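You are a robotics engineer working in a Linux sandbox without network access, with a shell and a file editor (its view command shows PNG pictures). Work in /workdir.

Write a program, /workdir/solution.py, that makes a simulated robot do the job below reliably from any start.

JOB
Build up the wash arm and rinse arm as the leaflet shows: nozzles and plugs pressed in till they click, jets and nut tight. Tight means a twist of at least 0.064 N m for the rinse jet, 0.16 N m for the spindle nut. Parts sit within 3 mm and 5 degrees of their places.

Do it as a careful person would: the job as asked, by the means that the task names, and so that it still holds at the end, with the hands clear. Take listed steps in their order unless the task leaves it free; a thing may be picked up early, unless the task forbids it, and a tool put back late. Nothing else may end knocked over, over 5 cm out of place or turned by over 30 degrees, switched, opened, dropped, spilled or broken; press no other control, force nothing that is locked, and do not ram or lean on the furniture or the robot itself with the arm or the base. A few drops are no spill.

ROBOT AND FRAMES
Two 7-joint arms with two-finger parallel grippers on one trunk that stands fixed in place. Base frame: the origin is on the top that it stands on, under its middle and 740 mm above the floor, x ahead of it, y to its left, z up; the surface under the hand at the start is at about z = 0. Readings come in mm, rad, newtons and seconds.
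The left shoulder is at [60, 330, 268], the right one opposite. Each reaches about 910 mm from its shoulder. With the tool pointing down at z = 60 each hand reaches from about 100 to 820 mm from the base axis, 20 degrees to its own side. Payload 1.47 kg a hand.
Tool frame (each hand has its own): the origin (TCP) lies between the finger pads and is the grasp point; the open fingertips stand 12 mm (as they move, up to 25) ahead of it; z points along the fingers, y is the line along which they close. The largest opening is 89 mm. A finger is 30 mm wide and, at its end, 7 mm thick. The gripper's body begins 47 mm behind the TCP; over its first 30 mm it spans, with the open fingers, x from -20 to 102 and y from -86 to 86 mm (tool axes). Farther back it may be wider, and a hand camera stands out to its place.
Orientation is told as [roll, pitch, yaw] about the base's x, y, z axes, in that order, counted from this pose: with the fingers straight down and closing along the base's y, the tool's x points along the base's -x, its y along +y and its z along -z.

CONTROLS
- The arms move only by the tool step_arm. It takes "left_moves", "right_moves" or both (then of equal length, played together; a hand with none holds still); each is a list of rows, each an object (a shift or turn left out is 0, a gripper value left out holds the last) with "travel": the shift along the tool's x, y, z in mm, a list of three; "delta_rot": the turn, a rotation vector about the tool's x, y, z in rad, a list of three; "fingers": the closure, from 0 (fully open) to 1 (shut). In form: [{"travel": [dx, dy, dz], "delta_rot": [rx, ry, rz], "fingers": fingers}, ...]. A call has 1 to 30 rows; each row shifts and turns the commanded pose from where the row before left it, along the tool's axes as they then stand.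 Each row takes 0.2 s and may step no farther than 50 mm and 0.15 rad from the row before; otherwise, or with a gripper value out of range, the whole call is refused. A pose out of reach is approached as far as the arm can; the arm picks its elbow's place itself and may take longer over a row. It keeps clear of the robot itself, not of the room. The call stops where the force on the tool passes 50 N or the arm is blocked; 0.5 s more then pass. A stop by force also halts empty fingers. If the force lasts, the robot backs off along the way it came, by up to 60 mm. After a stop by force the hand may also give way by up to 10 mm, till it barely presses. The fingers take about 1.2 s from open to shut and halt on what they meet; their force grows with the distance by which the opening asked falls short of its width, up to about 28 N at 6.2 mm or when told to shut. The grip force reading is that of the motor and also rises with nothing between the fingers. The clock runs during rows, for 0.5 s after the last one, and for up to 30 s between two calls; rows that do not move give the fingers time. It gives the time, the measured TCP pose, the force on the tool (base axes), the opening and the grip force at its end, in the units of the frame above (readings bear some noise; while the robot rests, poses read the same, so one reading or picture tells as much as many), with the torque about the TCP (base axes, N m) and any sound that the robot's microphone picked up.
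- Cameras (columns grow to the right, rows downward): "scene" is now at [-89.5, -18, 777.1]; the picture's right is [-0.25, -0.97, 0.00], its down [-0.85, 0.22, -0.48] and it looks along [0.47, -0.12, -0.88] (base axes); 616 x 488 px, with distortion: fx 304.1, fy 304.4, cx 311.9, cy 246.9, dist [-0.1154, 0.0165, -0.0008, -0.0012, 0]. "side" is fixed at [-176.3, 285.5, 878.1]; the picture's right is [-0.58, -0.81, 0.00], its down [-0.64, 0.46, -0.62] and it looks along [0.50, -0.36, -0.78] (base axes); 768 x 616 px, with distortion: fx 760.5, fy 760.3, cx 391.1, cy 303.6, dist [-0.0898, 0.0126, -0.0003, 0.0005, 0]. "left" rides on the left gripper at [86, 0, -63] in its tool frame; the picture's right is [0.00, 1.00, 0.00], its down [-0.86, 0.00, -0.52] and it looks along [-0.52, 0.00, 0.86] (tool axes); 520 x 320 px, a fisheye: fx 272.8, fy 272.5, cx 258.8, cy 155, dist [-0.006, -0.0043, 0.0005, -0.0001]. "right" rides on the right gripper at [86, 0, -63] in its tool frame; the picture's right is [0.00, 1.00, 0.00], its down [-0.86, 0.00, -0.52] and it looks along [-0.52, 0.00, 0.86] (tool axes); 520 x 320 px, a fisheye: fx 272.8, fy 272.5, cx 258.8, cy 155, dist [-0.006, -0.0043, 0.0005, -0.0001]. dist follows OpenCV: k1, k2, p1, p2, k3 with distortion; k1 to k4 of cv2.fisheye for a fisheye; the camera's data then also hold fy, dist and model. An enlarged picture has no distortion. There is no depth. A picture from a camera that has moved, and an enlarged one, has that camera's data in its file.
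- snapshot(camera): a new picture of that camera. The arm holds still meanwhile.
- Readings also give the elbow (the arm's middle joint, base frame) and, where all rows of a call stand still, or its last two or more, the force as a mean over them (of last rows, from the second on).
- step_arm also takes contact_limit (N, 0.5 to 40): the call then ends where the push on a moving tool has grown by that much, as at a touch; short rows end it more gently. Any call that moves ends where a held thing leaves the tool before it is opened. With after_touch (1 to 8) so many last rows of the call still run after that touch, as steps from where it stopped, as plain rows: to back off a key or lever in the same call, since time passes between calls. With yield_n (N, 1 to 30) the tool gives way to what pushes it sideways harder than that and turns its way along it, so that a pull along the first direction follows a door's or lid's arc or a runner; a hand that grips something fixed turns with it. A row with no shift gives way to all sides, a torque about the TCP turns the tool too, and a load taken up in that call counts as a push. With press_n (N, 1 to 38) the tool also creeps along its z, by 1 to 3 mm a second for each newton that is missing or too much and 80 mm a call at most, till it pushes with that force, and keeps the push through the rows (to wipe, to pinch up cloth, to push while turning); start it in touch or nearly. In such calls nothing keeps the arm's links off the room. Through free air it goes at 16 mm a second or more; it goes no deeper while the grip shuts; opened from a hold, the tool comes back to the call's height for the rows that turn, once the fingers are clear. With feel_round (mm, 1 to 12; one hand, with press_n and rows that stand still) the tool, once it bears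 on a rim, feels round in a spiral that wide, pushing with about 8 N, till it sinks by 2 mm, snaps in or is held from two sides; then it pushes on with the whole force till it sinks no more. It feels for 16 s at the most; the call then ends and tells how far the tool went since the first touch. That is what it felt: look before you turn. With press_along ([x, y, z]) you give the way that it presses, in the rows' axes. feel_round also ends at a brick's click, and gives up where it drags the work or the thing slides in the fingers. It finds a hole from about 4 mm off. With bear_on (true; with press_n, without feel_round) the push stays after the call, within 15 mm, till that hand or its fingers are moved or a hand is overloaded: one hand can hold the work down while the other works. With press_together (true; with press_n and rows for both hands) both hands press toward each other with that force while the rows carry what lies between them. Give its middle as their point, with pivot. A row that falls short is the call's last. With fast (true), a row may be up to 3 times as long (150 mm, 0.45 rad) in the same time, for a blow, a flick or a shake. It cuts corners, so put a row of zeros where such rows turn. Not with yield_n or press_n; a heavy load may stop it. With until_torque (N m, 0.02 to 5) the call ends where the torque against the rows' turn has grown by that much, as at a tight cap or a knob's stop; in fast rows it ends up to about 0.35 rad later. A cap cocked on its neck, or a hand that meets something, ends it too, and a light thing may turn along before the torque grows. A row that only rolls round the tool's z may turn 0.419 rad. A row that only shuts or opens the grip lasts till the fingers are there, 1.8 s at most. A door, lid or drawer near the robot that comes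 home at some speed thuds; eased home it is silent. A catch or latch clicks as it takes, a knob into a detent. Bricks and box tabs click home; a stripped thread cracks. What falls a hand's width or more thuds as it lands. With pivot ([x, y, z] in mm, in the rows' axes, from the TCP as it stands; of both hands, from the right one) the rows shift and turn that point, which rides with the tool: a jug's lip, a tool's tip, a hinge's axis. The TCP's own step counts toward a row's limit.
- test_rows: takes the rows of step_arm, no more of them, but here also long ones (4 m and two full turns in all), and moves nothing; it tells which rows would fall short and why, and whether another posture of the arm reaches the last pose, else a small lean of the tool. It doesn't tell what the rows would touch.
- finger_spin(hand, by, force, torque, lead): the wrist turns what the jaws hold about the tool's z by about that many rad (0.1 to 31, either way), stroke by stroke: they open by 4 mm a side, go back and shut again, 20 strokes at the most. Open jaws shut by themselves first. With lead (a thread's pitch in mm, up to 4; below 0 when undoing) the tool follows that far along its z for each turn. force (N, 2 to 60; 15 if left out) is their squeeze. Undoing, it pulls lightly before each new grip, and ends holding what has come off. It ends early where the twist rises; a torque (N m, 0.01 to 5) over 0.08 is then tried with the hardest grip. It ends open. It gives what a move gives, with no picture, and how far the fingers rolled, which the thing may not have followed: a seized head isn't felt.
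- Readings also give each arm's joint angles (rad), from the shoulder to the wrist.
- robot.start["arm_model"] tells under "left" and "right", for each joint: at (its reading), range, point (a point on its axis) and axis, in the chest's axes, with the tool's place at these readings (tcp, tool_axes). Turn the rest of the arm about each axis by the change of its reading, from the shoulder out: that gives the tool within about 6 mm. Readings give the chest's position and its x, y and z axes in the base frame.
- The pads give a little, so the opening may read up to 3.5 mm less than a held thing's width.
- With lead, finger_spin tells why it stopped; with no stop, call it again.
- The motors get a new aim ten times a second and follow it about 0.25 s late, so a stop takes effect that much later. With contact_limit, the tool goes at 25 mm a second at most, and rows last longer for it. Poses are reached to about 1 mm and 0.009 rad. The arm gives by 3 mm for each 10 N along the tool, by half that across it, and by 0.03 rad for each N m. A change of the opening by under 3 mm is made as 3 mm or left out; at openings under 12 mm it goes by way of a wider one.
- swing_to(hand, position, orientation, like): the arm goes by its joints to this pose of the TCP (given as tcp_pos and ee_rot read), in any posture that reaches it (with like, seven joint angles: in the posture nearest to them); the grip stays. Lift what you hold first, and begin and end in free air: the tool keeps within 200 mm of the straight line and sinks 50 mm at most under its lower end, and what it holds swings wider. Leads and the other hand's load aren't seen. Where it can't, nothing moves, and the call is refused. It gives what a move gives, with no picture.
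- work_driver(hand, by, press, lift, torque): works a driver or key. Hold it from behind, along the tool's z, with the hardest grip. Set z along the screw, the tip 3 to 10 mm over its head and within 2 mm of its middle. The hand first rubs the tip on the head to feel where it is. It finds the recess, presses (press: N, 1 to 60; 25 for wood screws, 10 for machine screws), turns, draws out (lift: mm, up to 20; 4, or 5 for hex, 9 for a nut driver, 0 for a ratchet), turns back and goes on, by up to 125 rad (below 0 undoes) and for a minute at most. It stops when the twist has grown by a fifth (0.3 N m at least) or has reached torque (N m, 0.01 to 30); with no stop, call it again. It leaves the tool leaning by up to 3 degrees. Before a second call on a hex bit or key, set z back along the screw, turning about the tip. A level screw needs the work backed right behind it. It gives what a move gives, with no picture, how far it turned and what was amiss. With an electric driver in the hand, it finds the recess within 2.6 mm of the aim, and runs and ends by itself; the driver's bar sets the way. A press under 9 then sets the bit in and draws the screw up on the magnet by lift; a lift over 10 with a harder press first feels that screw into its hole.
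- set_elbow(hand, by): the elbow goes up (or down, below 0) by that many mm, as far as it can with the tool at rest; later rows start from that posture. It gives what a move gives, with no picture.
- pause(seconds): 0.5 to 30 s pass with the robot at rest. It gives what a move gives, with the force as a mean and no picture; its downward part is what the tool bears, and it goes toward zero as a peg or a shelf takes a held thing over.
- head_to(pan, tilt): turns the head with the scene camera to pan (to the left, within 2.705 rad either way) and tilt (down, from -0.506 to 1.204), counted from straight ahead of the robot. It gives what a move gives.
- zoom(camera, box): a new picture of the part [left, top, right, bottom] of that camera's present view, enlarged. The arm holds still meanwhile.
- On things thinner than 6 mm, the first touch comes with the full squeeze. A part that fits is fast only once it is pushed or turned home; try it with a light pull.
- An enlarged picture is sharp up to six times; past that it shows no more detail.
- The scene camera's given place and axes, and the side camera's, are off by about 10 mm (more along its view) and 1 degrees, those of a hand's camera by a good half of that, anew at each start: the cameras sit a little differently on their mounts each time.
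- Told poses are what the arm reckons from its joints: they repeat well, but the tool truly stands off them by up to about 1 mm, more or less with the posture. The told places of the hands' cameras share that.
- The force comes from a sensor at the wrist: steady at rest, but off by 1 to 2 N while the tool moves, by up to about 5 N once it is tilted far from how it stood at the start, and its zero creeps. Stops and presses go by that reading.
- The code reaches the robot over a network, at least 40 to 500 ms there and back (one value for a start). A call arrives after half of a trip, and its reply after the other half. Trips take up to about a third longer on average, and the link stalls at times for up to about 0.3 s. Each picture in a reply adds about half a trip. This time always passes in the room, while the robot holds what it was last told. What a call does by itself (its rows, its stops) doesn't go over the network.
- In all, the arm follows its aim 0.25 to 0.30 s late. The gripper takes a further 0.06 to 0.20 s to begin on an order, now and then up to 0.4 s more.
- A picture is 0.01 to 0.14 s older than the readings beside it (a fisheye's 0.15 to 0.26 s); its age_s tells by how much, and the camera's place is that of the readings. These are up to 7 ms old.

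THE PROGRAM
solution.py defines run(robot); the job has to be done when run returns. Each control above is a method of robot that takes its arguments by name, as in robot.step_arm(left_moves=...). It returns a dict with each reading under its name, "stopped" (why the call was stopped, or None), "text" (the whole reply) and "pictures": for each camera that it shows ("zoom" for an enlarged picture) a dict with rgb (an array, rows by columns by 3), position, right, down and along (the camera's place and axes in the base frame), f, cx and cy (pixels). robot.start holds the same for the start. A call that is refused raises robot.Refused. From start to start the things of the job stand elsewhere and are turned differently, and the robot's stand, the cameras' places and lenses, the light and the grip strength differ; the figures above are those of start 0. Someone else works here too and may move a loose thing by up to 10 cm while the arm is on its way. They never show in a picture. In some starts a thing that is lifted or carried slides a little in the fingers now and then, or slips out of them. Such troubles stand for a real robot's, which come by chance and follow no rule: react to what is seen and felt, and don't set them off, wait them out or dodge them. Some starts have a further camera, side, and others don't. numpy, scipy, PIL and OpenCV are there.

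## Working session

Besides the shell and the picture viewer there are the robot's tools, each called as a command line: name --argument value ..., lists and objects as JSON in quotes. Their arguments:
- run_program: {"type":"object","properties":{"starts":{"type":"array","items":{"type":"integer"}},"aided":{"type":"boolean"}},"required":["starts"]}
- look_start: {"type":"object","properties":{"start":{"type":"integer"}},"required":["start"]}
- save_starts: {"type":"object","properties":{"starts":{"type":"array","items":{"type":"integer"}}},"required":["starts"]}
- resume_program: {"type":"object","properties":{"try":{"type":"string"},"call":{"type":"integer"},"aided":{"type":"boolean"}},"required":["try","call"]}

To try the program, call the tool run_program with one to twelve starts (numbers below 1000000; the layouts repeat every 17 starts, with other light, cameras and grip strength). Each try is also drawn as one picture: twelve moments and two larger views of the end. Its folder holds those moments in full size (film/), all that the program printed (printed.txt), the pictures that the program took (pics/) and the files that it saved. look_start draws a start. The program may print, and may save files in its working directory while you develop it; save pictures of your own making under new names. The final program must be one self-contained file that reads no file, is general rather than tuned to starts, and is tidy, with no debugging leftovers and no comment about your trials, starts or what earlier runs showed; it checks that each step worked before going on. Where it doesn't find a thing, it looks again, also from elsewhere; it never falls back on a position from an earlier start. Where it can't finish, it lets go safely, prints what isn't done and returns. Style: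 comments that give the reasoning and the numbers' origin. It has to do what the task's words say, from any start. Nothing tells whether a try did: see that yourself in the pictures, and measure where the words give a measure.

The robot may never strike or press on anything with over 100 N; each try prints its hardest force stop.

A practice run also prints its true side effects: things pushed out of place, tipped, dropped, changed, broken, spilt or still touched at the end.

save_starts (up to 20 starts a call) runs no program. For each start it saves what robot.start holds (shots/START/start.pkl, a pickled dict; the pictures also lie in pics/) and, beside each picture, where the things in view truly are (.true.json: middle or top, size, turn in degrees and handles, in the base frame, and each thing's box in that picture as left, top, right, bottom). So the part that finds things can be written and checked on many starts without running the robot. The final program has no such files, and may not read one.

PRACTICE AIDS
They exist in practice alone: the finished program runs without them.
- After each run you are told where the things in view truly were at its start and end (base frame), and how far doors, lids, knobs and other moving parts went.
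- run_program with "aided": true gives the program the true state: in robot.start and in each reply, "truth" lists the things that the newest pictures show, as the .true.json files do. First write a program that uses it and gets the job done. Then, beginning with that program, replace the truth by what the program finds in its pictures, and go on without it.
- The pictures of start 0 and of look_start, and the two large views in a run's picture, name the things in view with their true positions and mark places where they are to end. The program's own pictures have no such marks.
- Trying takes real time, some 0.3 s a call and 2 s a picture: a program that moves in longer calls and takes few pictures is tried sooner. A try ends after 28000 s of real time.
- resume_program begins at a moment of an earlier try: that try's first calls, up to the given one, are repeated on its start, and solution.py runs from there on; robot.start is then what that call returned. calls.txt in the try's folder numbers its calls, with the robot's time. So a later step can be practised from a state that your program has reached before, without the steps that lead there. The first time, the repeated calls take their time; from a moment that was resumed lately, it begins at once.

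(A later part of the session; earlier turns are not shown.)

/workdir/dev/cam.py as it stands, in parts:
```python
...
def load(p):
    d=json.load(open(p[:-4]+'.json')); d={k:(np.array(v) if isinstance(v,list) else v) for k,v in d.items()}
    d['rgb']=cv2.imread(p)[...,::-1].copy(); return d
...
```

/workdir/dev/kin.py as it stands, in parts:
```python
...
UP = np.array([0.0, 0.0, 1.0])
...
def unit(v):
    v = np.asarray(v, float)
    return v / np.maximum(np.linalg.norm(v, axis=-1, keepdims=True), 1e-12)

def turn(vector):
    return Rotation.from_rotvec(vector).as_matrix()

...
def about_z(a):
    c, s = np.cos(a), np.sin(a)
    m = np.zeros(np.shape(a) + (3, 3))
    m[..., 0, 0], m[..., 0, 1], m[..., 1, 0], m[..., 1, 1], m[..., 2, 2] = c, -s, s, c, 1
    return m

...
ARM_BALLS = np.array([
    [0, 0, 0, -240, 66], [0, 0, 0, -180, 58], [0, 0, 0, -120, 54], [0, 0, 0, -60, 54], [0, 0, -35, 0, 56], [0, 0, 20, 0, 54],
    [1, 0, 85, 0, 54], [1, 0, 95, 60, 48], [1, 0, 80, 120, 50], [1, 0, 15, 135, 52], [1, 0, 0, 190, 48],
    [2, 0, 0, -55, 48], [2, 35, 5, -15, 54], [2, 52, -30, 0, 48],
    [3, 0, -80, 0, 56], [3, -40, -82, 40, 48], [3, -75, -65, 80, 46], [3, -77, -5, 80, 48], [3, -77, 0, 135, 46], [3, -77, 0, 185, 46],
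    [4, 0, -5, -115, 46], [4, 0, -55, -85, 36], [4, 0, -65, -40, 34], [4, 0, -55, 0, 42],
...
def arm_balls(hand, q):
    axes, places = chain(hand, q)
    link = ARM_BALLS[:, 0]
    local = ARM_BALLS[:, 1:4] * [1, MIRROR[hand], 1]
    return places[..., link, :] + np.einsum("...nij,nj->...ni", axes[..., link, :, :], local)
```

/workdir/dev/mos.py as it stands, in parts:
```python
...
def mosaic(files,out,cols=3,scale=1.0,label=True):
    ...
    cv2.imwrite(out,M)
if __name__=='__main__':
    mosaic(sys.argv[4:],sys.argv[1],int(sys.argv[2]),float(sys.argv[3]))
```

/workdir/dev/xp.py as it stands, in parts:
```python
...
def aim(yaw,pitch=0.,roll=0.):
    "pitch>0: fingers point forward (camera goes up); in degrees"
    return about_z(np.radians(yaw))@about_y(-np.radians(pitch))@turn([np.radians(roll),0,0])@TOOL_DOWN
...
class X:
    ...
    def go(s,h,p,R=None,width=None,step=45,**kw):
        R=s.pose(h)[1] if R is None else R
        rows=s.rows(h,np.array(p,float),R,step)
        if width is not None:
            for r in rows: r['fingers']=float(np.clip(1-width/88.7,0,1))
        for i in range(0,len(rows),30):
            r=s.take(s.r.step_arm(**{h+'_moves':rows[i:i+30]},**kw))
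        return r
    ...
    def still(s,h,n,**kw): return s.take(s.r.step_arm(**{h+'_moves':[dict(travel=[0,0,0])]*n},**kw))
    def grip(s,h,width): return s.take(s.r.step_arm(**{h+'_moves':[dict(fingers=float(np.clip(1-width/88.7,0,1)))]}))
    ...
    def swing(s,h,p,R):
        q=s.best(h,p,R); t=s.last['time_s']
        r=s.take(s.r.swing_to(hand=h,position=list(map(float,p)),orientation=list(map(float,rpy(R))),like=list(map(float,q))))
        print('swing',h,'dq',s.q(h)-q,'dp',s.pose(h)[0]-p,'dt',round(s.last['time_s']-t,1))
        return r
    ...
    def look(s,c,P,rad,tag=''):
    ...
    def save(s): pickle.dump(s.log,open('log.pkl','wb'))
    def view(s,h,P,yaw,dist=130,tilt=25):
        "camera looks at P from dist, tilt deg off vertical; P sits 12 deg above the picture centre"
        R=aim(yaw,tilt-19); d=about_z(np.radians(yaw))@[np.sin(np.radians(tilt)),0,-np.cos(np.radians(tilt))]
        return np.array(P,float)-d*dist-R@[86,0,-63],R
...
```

View /tmp/a.png

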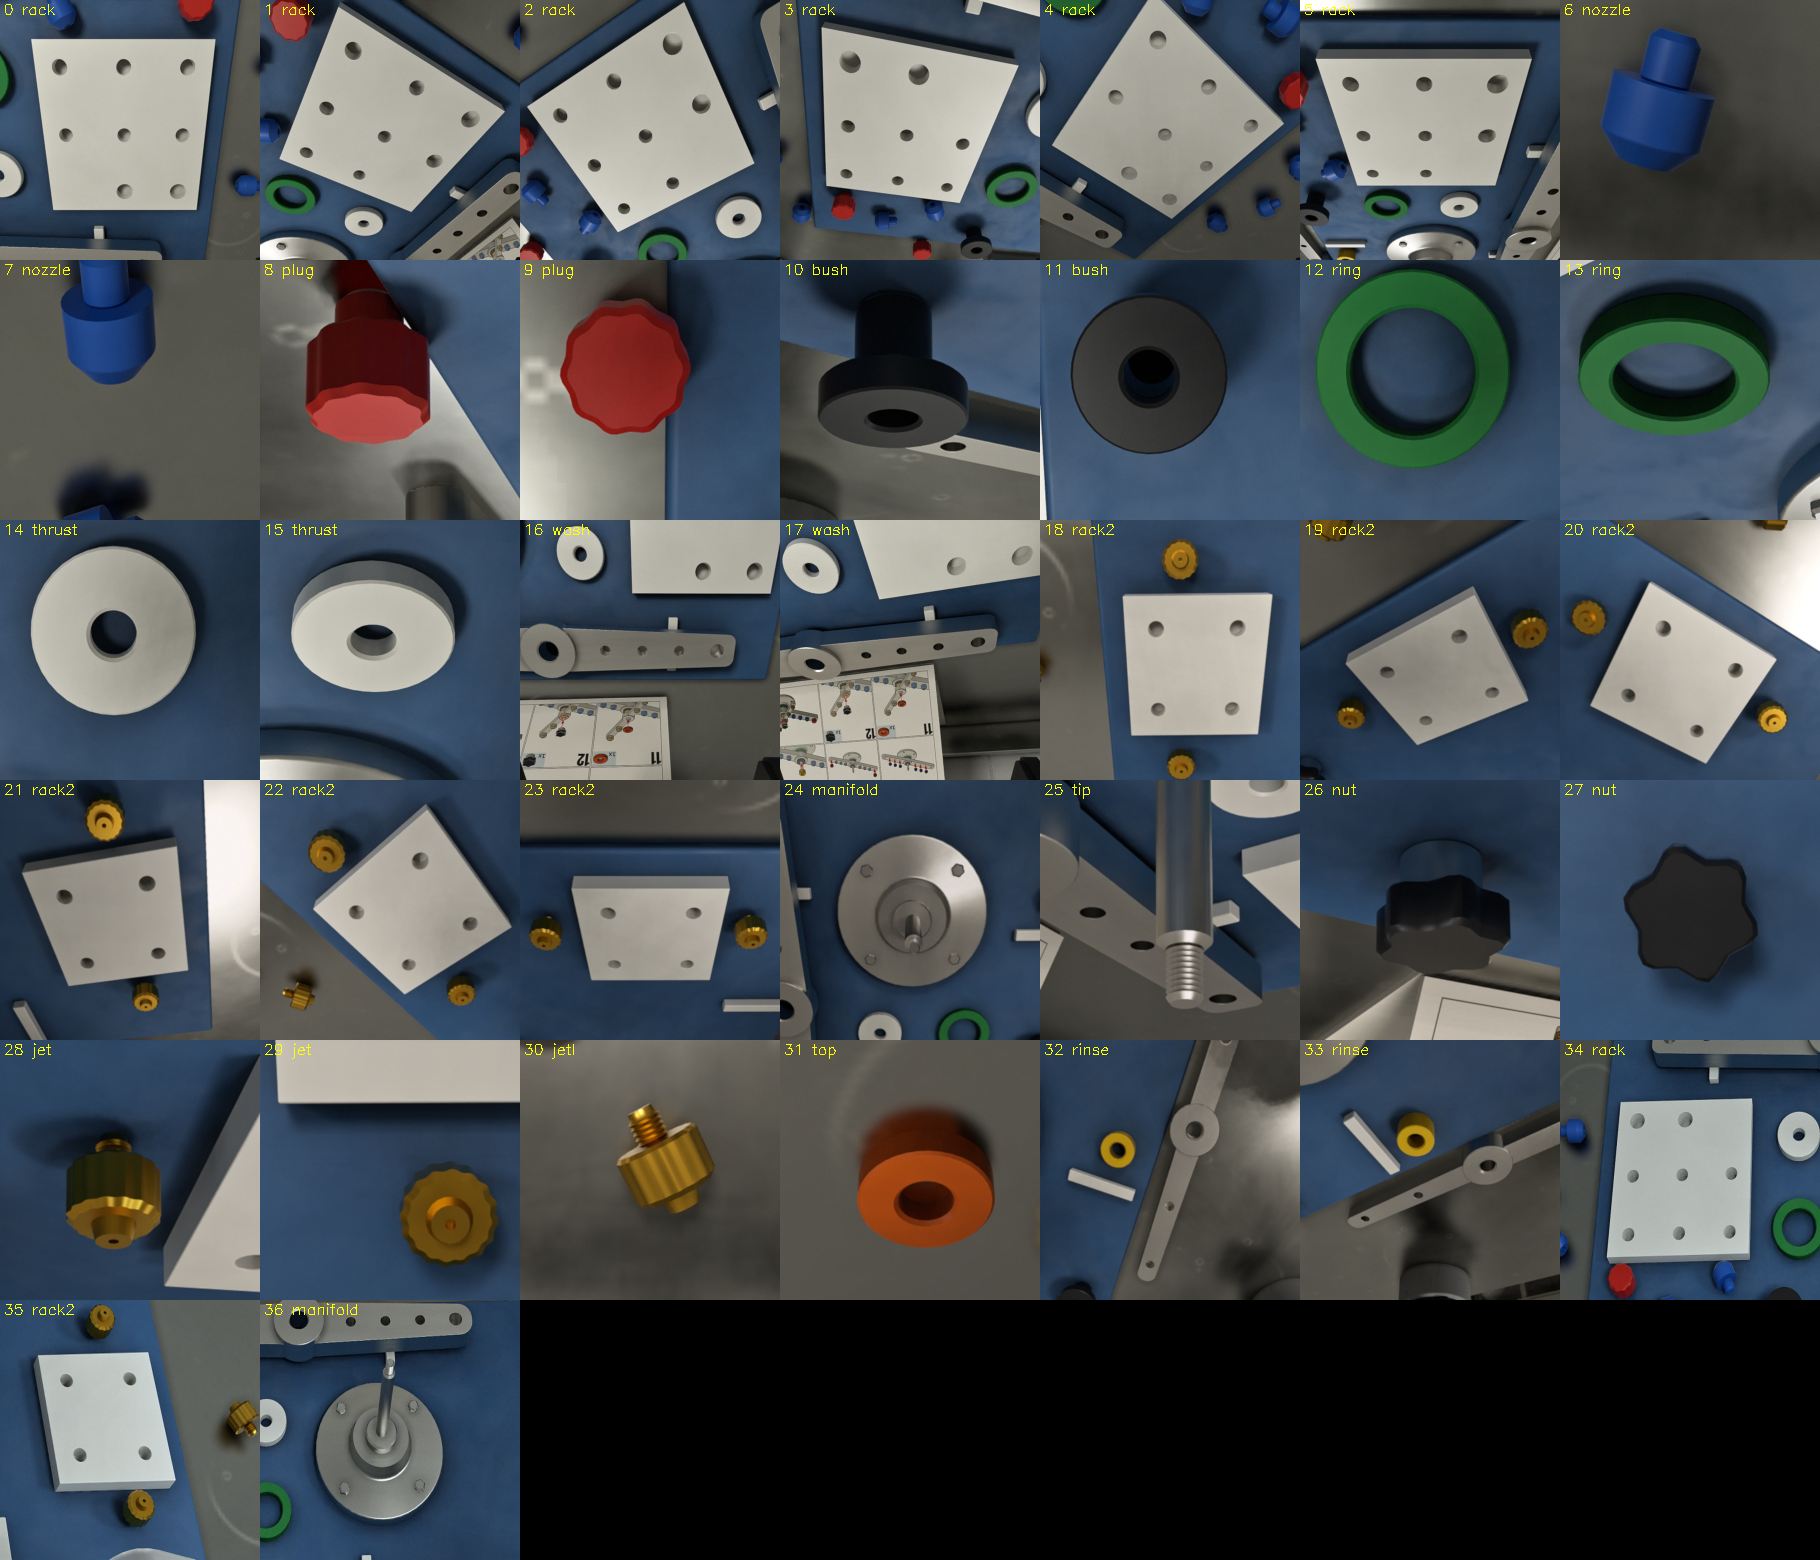

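```bash
cd /workdir; cat > dev/v0.py <<'E'
from kin import *
class Picture:
    def __init__(self, data, camera, mount=np.zeros(6)):
        self.rgb = cv2.GaussianBlur(data["rgb"].astype(np.float32), (0, 0), 0.8)
        self.raw = data["rgb"]
        self.camera = camera
        u, _, vt = np.linalg.svd(np.stack([data["right"], data["down"], data["along"]], 1))
        self.told = np.array(data["position"], float), u @ vt
        self.f, self.centre = data["f"], np.array([data["cx"], data["cy"]])
        self.correct(mount)
    def correct(self, mount):
        self.position = self.told[0] + self.told[1] @ mount[:3]
        self.axes = self.told[1] @ turn(mount[3:])
    def project(self, points):
        c = (points - self.position) @ self.axes
        return self.f * c[..., :2] / np.maximum(c[..., 2:], 1.0) + self.centre
    def ray(self, uv):
        uv=np.asarray(uv,float)
        return np.concatenate([(uv-self.centre)/self.f,np.ones(uv.shape[:-1]+(1,))],-1)@self.axes.T
    def hit(self, uv, z):
        d=self.ray(uv); return self.position+d*(z-self.position[2])/d[...,2:]
    def sample(self, image, uv):
        uv=uv.astype(np.float32)
        return cv2.remap(image, uv[...,0], uv[...,1], cv2.INTER_LINEAR, borderMode=cv2.BORDER_REPLICATE)
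    def inside(self, uv, margin=2):
        h,w=self.rgb.shape[:2]
        return (uv[...,0]>margin)&(uv[...,1]>margin)&(uv[...,0]<w-1-margin)&(uv[...,1]<h-1-margin)
def outline(pic,pieces,spacing=6):
    "pieces in world coords -> 3D points, uv, normals"
    hulls=[]
    for pts in pieces:
        uv=pic.project(pts); i=cv2.convexHull(uv.astype(np.float32),clockwise=False,returnPoints=False).ravel()
        a=uv[i]; e=np.roll(a,-1,0)-a; L=np.linalg.norm(e,axis=1)+1e-9
        n=np.stack([e[:,1],-e[:,0]],1)/L[:,None]
        hulls.append((pts[i],a,n,L))
    out=[]
    for k,(X,a,n,L) in enumerate(hulls):
        ends=np.cumsum(L); s=np.arange(spacing/2,ends[-1],spacing); j=np.searchsorted(ends,s); t=1-(ends[j]-s)/L[j]
        P=X[j]+t[:,None]*(np.roll(X,-1,0)[j]-X[j]); uv=pic.project(P); keep=pic.inside(uv)
        for m,(_,b,nb,_) in enumerate(hulls):
            if m!=k: keep&=(uv@nb.T-(b*nb).sum(1)).max(1)>2
        out.append((P[keep],uv[keep],n[j][keep]))
    return [np.concatenate(x) for x in zip(*out)]
def snap(pic,sig,uv,n,reach):
    s=np.arange(-reach-1,reach+1.01,1.0); prof=pic.sample(sig,uv[:,None]+s[None,:,None]*n[:,None])
    g=prof[:,:-2]-prof[:,2:]; k=g[:,1:-1].argmax(1)+1; r=np.arange(len(k))
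    a,b,c=g[r,k-1],g[r,k],g[r,k+1]; off=s[k+1]+np.clip(0.5*(a-c)/np.minimum(a-2*b+c,-1e-6),-1,1)
    return uv+off[:,None]*n,b
def box(sx,sy,z0,z1): return np.array([[x*sx/2,y*sy/2,z] for x in(-1,1) for y in(-1,1) for z in(z0,z1)],float)
def lathe(prof,n=48):
    a=np.linspace(0,2*np.pi,n,endpoint=False)
    return np.concatenate([np.stack([r*np.cos(a),r*np.sin(a),np.full(n,h)],1) for r,h in prof])
E
cat > dev/cal0.py <<'E'
import sys; sys.path.insert(0,'dev')
from v0 import *; from mos import mosaic
np.set_printoptions(precision=2,suppress=True,linewidth=160)
L=pickle.load(open('runs/006_start0/log.pkl','rb'))
P=[Picture(e['pic'],e['cam']) for e in L]
use=[i for i,e in enumerate(L) if e['tag'].startswith('rack')]
cams=['left','right','scene']
x=np.r_[np.zeros(18),365,148,20,0,140,138,12, 335,-390,20,0,86,84,12]
def setup(x):
    for p in P: k=cams.index(p.camera); p.correct(x[6*k:6*k+6]*[1,1,1,.01,.01,.01])
def rack(x,i):
    r=x[18:25] if L[i]['tag']=='rack' else x[25:32]
    return r
def world(r,U): return (U*[r[4],r[5],r[6]])@about_z(r[3]/100).T+r[:3]
U=box(1,1,-1,0)
for reach in (50,35,20,10,5,3,3):
    setup(x); M=[]
    for i in use:
        p=P[i]; r=rack(x,i); X,uv,n=outline(p,[world(r,U)],8)
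        sig=np.clip((p.rgb[...,0]+5)/(p.rgb[...,2]+5),0.6,0.85)*200+ (p.rgb[...,0] if reach<6 else 0)*0.0
        if reach<6: sig=p.rgb[...,0].copy()
        t,s=snap(p,sig,uv,n,reach); ok=s>8
        M.append((i,((X-r[:3])@about_z(r[3]/100)/r[4:7])[ok],t[ok],n[ok]))
    def res(y,split=False):
        setup(y); o=[]
        for i,Ui,t,n in M:
            p=P[i]; W=world(rack(y,i),Ui); o.append(((p.project(W)-t)*n).sum(1)*np.linalg.norm(W-p.position,axis=1)/p.f)
        if split: return o
        return np.concatenate(o+[y[:18]*0.02])
    x=least_squares(res,x,loss='soft_l1' if reach>10 else 'cauchy',f_scale=0.3).x
    print(reach,np.array([np.median(np.abs(r)) for r in res(x,True)]))
print(x[:18].reshape(3,6));print(x[18:].reshape(2,7))
pickle.dump({c:x[6*k:6*k+6]*[1,1,1,.01,.01,.01] for k,c in enumerate(cams)},open('dev/mount0.pkl','wb'))
E
python3 dev/cal0.py
```

```text
50 [0.19 0.28 0.19 0.21 0.27 0.19 0.25 0.09 0.12 0.15 0.16 0.07 0.07 0.07]
35 [0.13 0.21 0.25 0.25 0.15 0.12 0.26 0.12 0.08 0.14 0.14 0.06 0.05 0.04]
20 [0.1  0.22 0.24 0.26 0.16 0.1  0.26 0.11 0.07 0.13 0.13 0.05 0.04 0.04]
10 [0.1  0.2  0.25 0.25 0.13 0.09 0.34 0.07 0.07 0.12 0.09 0.05 0.04 0.03]
5 [0.09 0.14 0.1  0.31 0.1  0.03 0.34 0.07 0.06 0.07 0.09 0.07 0.03 0.04]
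3 [0.09 0.13 0.09 0.32 0.1  0.02 0.33 0.05 0.05 0.06 0.08 0.08 0.03 0.04]
3 [0.09 0.13 0.09 0.32 0.1  0.03 0.33 0.05 0.05 0.06 0.08 0.08 0.03 0.04]
[[ 4.78  7.58  2.39 -0.37  0.13 -0.25]
 [-3.16 -1.4  -8.98 -0.05  0.1   0.5 ]
 [ 5.18 -2.5   9.66 -0.3   0.41  2.23]]
[[ 364.72  147.08   20.2    -0.1   149.69  143.45   12.12]
 [ 337.92 -376.03   19.74   -0.17   94.73   91.74   11.69]]
```

```bash
cd /workdir; cat > dev/rect.py <<'E'
import sys; sys.path.insert(0,'dev')
from v0 import *; from mos import mosaic
np.set_printoptions(precision=2,suppress=True,linewidth=160)
L=pickle.load(open('runs/006_start0/log.pkl','rb')); MT=pickle.load(open('dev/mount0.pkl','rb'))
P=[Picture(e['pic'],e['cam'],MT[e['cam']]) for e in L]
def rect(p,o,e1,e2,r1,r2,s=14,grid=5,gain=1.5):
    a=np.arange(r1[0]*s,r1[1]*s)/s;b=np.arange(r2[1]*s,r2[0]*s,-1)/s
    X=np.array(o,float)+a[None,:,None]*np.array(e1)+b[:,None,None]*np.array(e2)
    im=(p.sample(p.raw,p.project(X))[...,::-1]*gain).clip(0,255).astype(np.uint8).copy()
    ov=im.copy()
    for v in range(-400,400,grid):
        if r1[0]<v<r1[1]: u=int((v-r1[0])*s); cv2.line(ov,(u,0),(u,9999),(255,255,255)); cv2.putText(im,str(v),(u+1,12),0,.4,(0,255,255))
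        if r2[0]<v<r2[1]: u=int((r2[1]-v)*s); cv2.line(ov,(0,u),(9999,u),(255,255,255)); cv2.putText(im,str(v),(1,u-2),0,.4,(0,255,255))
    return cv2.addWeighted(im,.75,ov,.25,0)
def flat(i,c,z,yaw=0,r=20,s=14,**k):
    a=np.radians(yaw); return rect(P[i],[c[0],c[1],z],[np.sin(a),-np.cos(a),0],[np.cos(a),np.sin(a),0],(-r,r),(-r,r),s,**k)
def side(i,c,z0,z1,r=20,s=14,**k):
    d=unit((np.array([*c,0])-P[i].position)*[1,1,0]); return rect(P[i],[c[0],c[1],0],[d[1],-d[0],0],UP,(-r,r),(z0,z1),s,**k)
if __name__=='__main__':
    mosaic([flat(6,(362,297),10.5,-16,r=18,s=17),flat(30,(343,-492),10.5,20,r=18,s=17),side(8,(192,98),-5,35,s=15),side(10,(232,39),3,48,22,s=13,gain=3),side(26,(497,-343),3,48,22,s=13,gain=3),side(25,(370,-100),110,150,s=15)],'/tmp/a.png',3)
    print(P[27].hit([260,260],38),P[29].hit([378,368],36),P[30].hit([250,245],10.5))
E
python3 dev/rect.py
```

```text
[ 489.7 -346.    38. ] [ 407.47 -386.14   36.  ] [ 338.24 -497.45   10.5 ]
```

View /tmp/a.png

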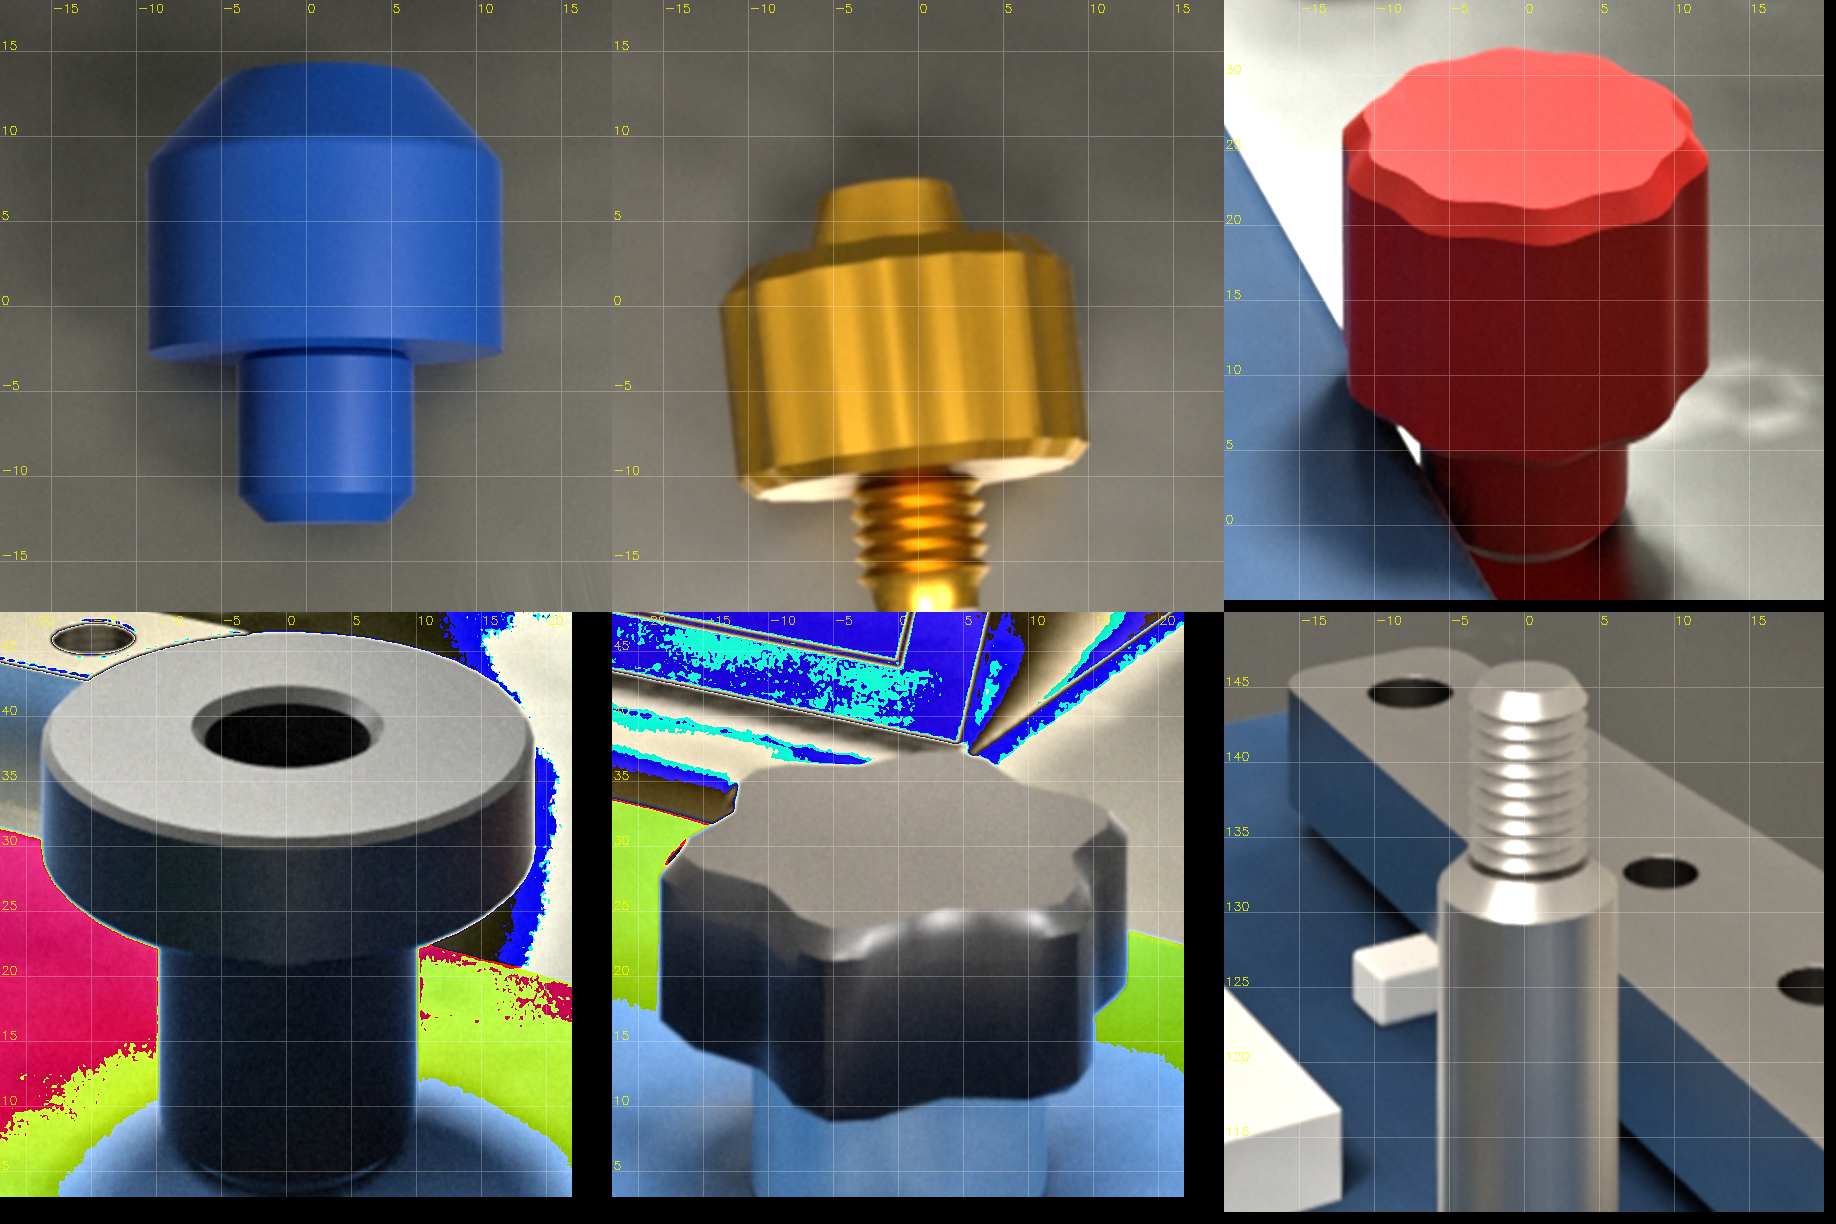

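```bash
cd /workdir; cat > /tmp/t.py <<'E'
import sys; sys.path.insert(0,'dev')
from rect import *
L5=pickle.load(open('runs/005_start0/log.pkl','rb'))
P+= [Picture(e['pic'],e['cam'],MT[e['cam']]) for e in L5]
n=len(L)
def wide(i,c,z,r1,r2,s,yaw=0,**k):
    a=np.radians(yaw); return rect(P[i],[c[0],c[1],z],[np.sin(a),-np.cos(a),0],[np.cos(a),np.sin(a),0],r1,r2,s,**k)
mosaic([flat(30,(338.2,-497.5),10.5,15,r=18,s=14),side(n+4,(370,-100),-25,65,45,s=5.6),flat(12,(315,25),16,r=30,s=8.4),flat(14,(405,25),16,r=25,s=10),
  side(28,(407.5,-386),3,43,s=12.6),flat(27,(489.7,-346),32,r=25,s=10),flat(n+15,(234,-116),24,r=20,s=12.5),flat(31,(294,-523),8,r=20,s=12.5)],'/tmp/a.png',4)
a=wide(16,(496,-14),40,(-210,40),(-40,40),7.6,grid=10);b=wide(32,(178,-152),17,(-170,80),(-30,30),7.6,2,grid=10);c=wide(17,(496,-14),40,(-210,40),(-70,40),7.6,grid=10)
cv2.imwrite('/tmp/b.png',np.vstack([a,b]))
E
python3 /tmp/t.py
```

```text
(no output)
```

View /tmp/a.png

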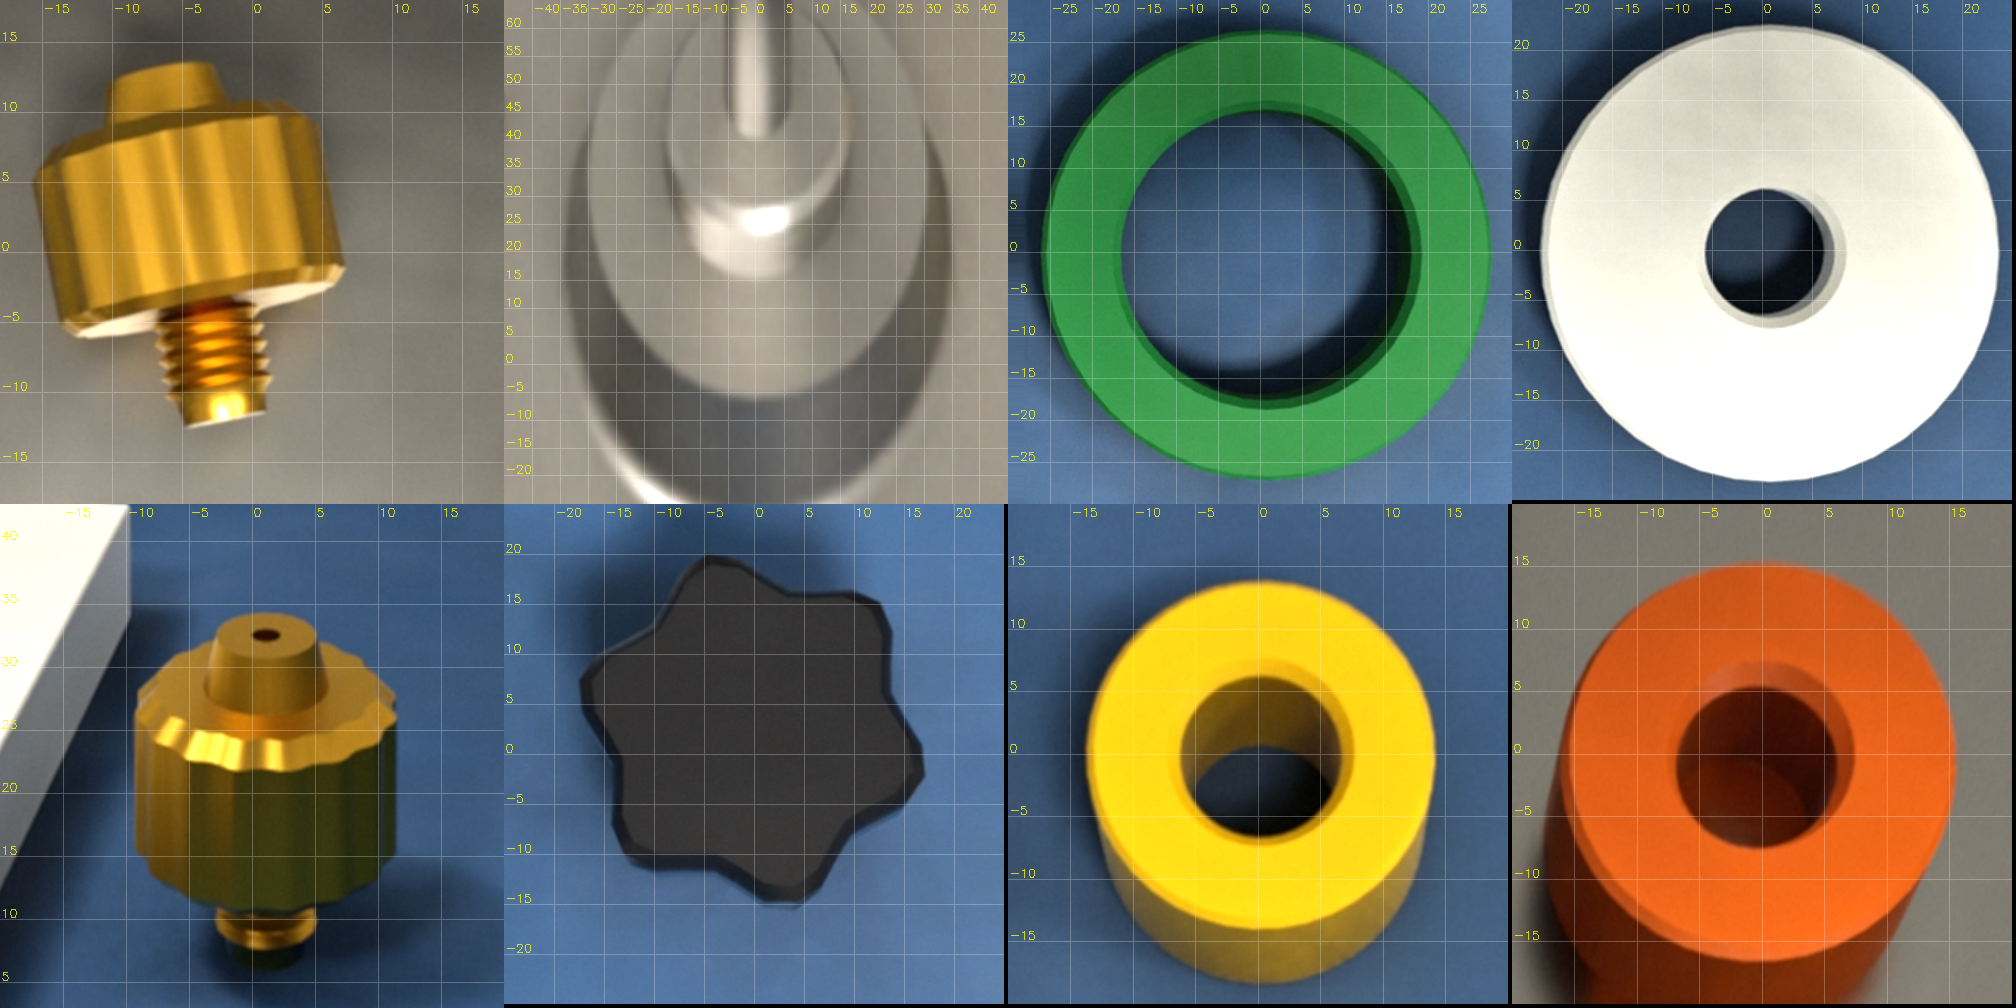

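View /tmp/b.png

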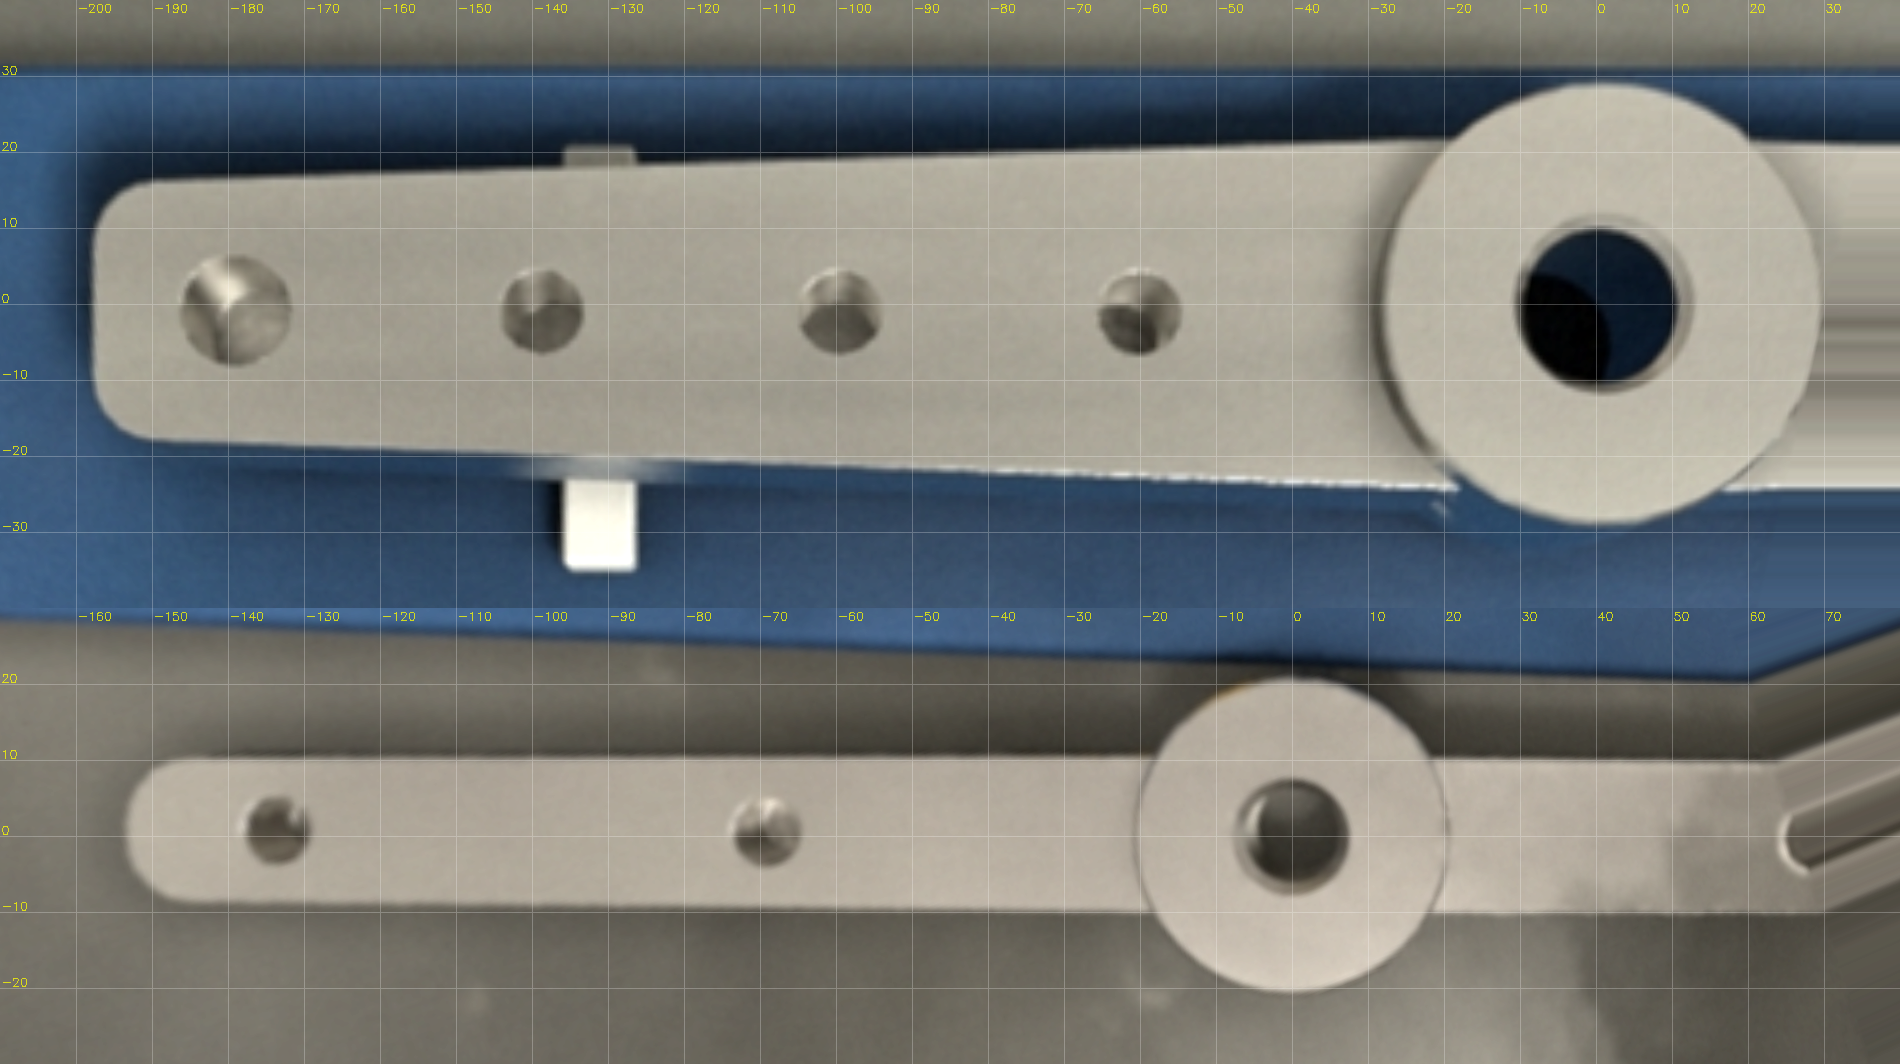

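```bash
cd /workdir
cat dev/kin.py dev/xp.py > solution.py; cat >> solution.py <<'E'
def run(robot):
    x=X(robot)
    robot.head_to(pan=0,tilt=1.1)
    x.swing('right',[330,-330,280],aim(0))
    x.swing('left',[330,130,250],aim(0))
    P=np.array([330,130,290.])
    p,R=x.view('right',P,90,330,85); x.swing('right',p,R)
    for yaw in (0,-90):
        x.go('left',[330,130,250],aim(yaw))
        for w in (88.7,34,14):
            x.grip('left',w); x.still('left',3); x.look('right',P+[0,0,20],115,f'{yaw} {w}')
    x.swing('right',[330,-330,280],aim(0))
    for yaw,P in ((60,[600,-230,80]),(10,[600,-200,80])):
        p,R=x.view('right',P,yaw,380,55); x.swing('right',p,R); x.look('right',P,220,'leaf')
    x.swing('right',[330,-400,280],aim(0))
    sc=robot.snapshot(camera='scene')['pictures']['scene']; robot.start['pictures']['scene']=sc
    for tag,P,rad in (('leaf',[600,-70,80],300),('all',[300,-100,0],550)): x.look('scene',P,rad,tag)
    x.save()
E
```

```text
(no output)
```

run_program --starts '[0]' --aided true

```text
start 0: the program ran to its end; ended at 43 s after 33 calls; force stops 0; side effects: none; picture: runs/007_start0/film.png
truly, at the start (base frame, mm): arm manifold middle [370.0, -100.0, 77.0], turned -90.0 degrees; seal ring middle [315.0, 25.0, 12.0], turned 90.0 degrees; thrust washer middle [405.0, 25.0, 12.0], turned 90.0 degrees; wash arm middle [496.0, -14.0, 29.0], turned -90.0 degrees; bearing bush middle [232.0, 39.0, 24.0], turned 179.0 degrees; spacer sleeve middle [234.0, -116.0, 16.0], turned -29.0 degrees; rinse arm middle [178.0, -152.0, 9.0], turned 92.0 degrees; top washer middle [294.0, -523.0, 4.0], turned -58.0 degrees; wash nozzle middle [229.0, 252.0, 11.0], turned 171.0 degrees; wash nozzle middle [243.0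, 152.0, 19.0], turned 9.0 degrees; wash nozzle middle [269.0, 99.0, 19.0], turned -69.0 degrees; wash nozzle middle [310.0, 279.0, 11.0], turned 55.0 degrees; wash nozzle middle [362.0, 297.0, 11.0], turned 164.0 degrees; wash nozzle middle [418.0, 273.0, 11.0], turned 90.0 degrees; end plug middle [192.0, 98.0, 13.0], turned -68.0 degrees; end plug middle [266.0, 201.0, 21.0], turned -86.0 degrees
truly, at the end (base frame, mm): arm manifold middle [370.0, -100.0, 77.0], turned -90.0 degrees; seal ring middle [315.0, 25.0, 12.0], turned 90.0 degrees; thrust washer middle [405.0, 25.0, 12.0], turned 90.0 degrees; wash arm middle [496.0, -14.0, 29.0], turned -90.0 degrees; bearing bush middle [232.0, 39.0, 24.0], turned 179.0 degrees; spacer sleeve middle [234.0, -116.0, 16.0], turned -29.0 degrees; rinse arm middle [178.0, -152.0, 9.0], turned 92.0 degrees; top washer middle [294.0, -523.0, 4.0], turned -58.0 degrees; wash nozzle middle [229.0, 252.0, 11.0], turned 171.0 degrees; wash nozzle middle [243.0, 152.0, 19.0], turned 9.0 degrees; wash nozzle middle [269.0, 99.0, 19.0], turned -69.0 degrees; wash nozzle middle [310.0, 279.0, 11.0], turned 55.0 degrees; wash nozzle middle [362.0, 297.0, 11.0], turned 164.0 degrees; wash nozzle middle [418.0, 273.0, 11.0], turned 90.0 degrees; end plug middle [192.0, 98.0, 13.0], turned -68.0 degrees; end plug middle [266.0, 201.0, 21.0], turned -86.0 degrees
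swing right dq [ 0.01 -0.   -0.01  0.   -0.   -0.    0.  ] dp [ 0.  -0.4 -0.4] dt 3.0
swing left dq [ 0.01  0.   -0.01 -0.   -0.   -0.    0.  ] dp [ 0.2 -0.2 -0.1] dt 1.5
swing right dq [ 0. -0.  0.  0. -0. -0. -0.] dp [-0.4   0.01 -0.2 ] dt 5.6
   STOP stopped in row 6 (left hand): the arm was blocked (forearm on something outside); the commanded pose is now the measured one
   >> the left forearm leant on something, up to 98 N
swing right dq [-0.02 -0.01  0.01 -0.    0.01  0.   -0.01] dp [-0.1 -0.2  0.3] dt 3.0
swing right dq [ 0.  0. -0. -0.  0.  0. -0.] dp [ 0.14 -0.35  0.26] dt 2.6
swing right dq [-0.02 -0.01  0.01 -0.    0.02  0.01 -0.02] dp [-0.54 -0.36  0.36] dt 2.8
swing right dq [-0.03 -0.    0.02  0.    0.02  0.   -0.02] dp [0.1 0.1 0.2] dt 1.9
```

```bash
cd /workdir; cat > /tmp/t.py <<'E'
import sys; sys.path.insert(0,'dev')
from rect import *
L=pickle.load(open('runs/007_start0/log.pkl','rb'))
P=[Picture(e['pic'],e['cam'],MT[e['cam']]) for e in L]
ims=[]
for i in (0,1,2,4):
    p,R=L[i]['poses']['left']; print(L[i]['q']['left'],(arm_balls('left',L[i]['q']['left'])[:,1]+ARM_BALLS[:,4]).max())
    ims.append(rect(P[i],p,R[:,0] if i<3 else R[:,1],-R[:,2],(-60,120) if i<3 else (-90,90),(-30,170),3.6,grid=10,gain=1.8))
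mosaic([ims[0],ims[1],ims[3]],'/tmp/a.png',3)
mosaic([e['pic']['rgb'][...,::-1].copy() for e in L[3:4]+L[5:]],'/tmp/b.png',3)
E
python3 /tmp/t.py
```

```text
[ 0.34 -0.49  0.26  2.42  0.13  1.2  -2.63] 470.9942030718504
[ 0.34 -0.49  0.26  2.42  0.13  1.2  -2.63] 471.18983743629866
[ 0.34 -0.49  0.26  2.42  0.13  1.2  -2.63] 471.18983743629866
[ 0.7  -0.44 -0.04  2.4  -0.02  1.18 -3.05] 500.8577535023818
```

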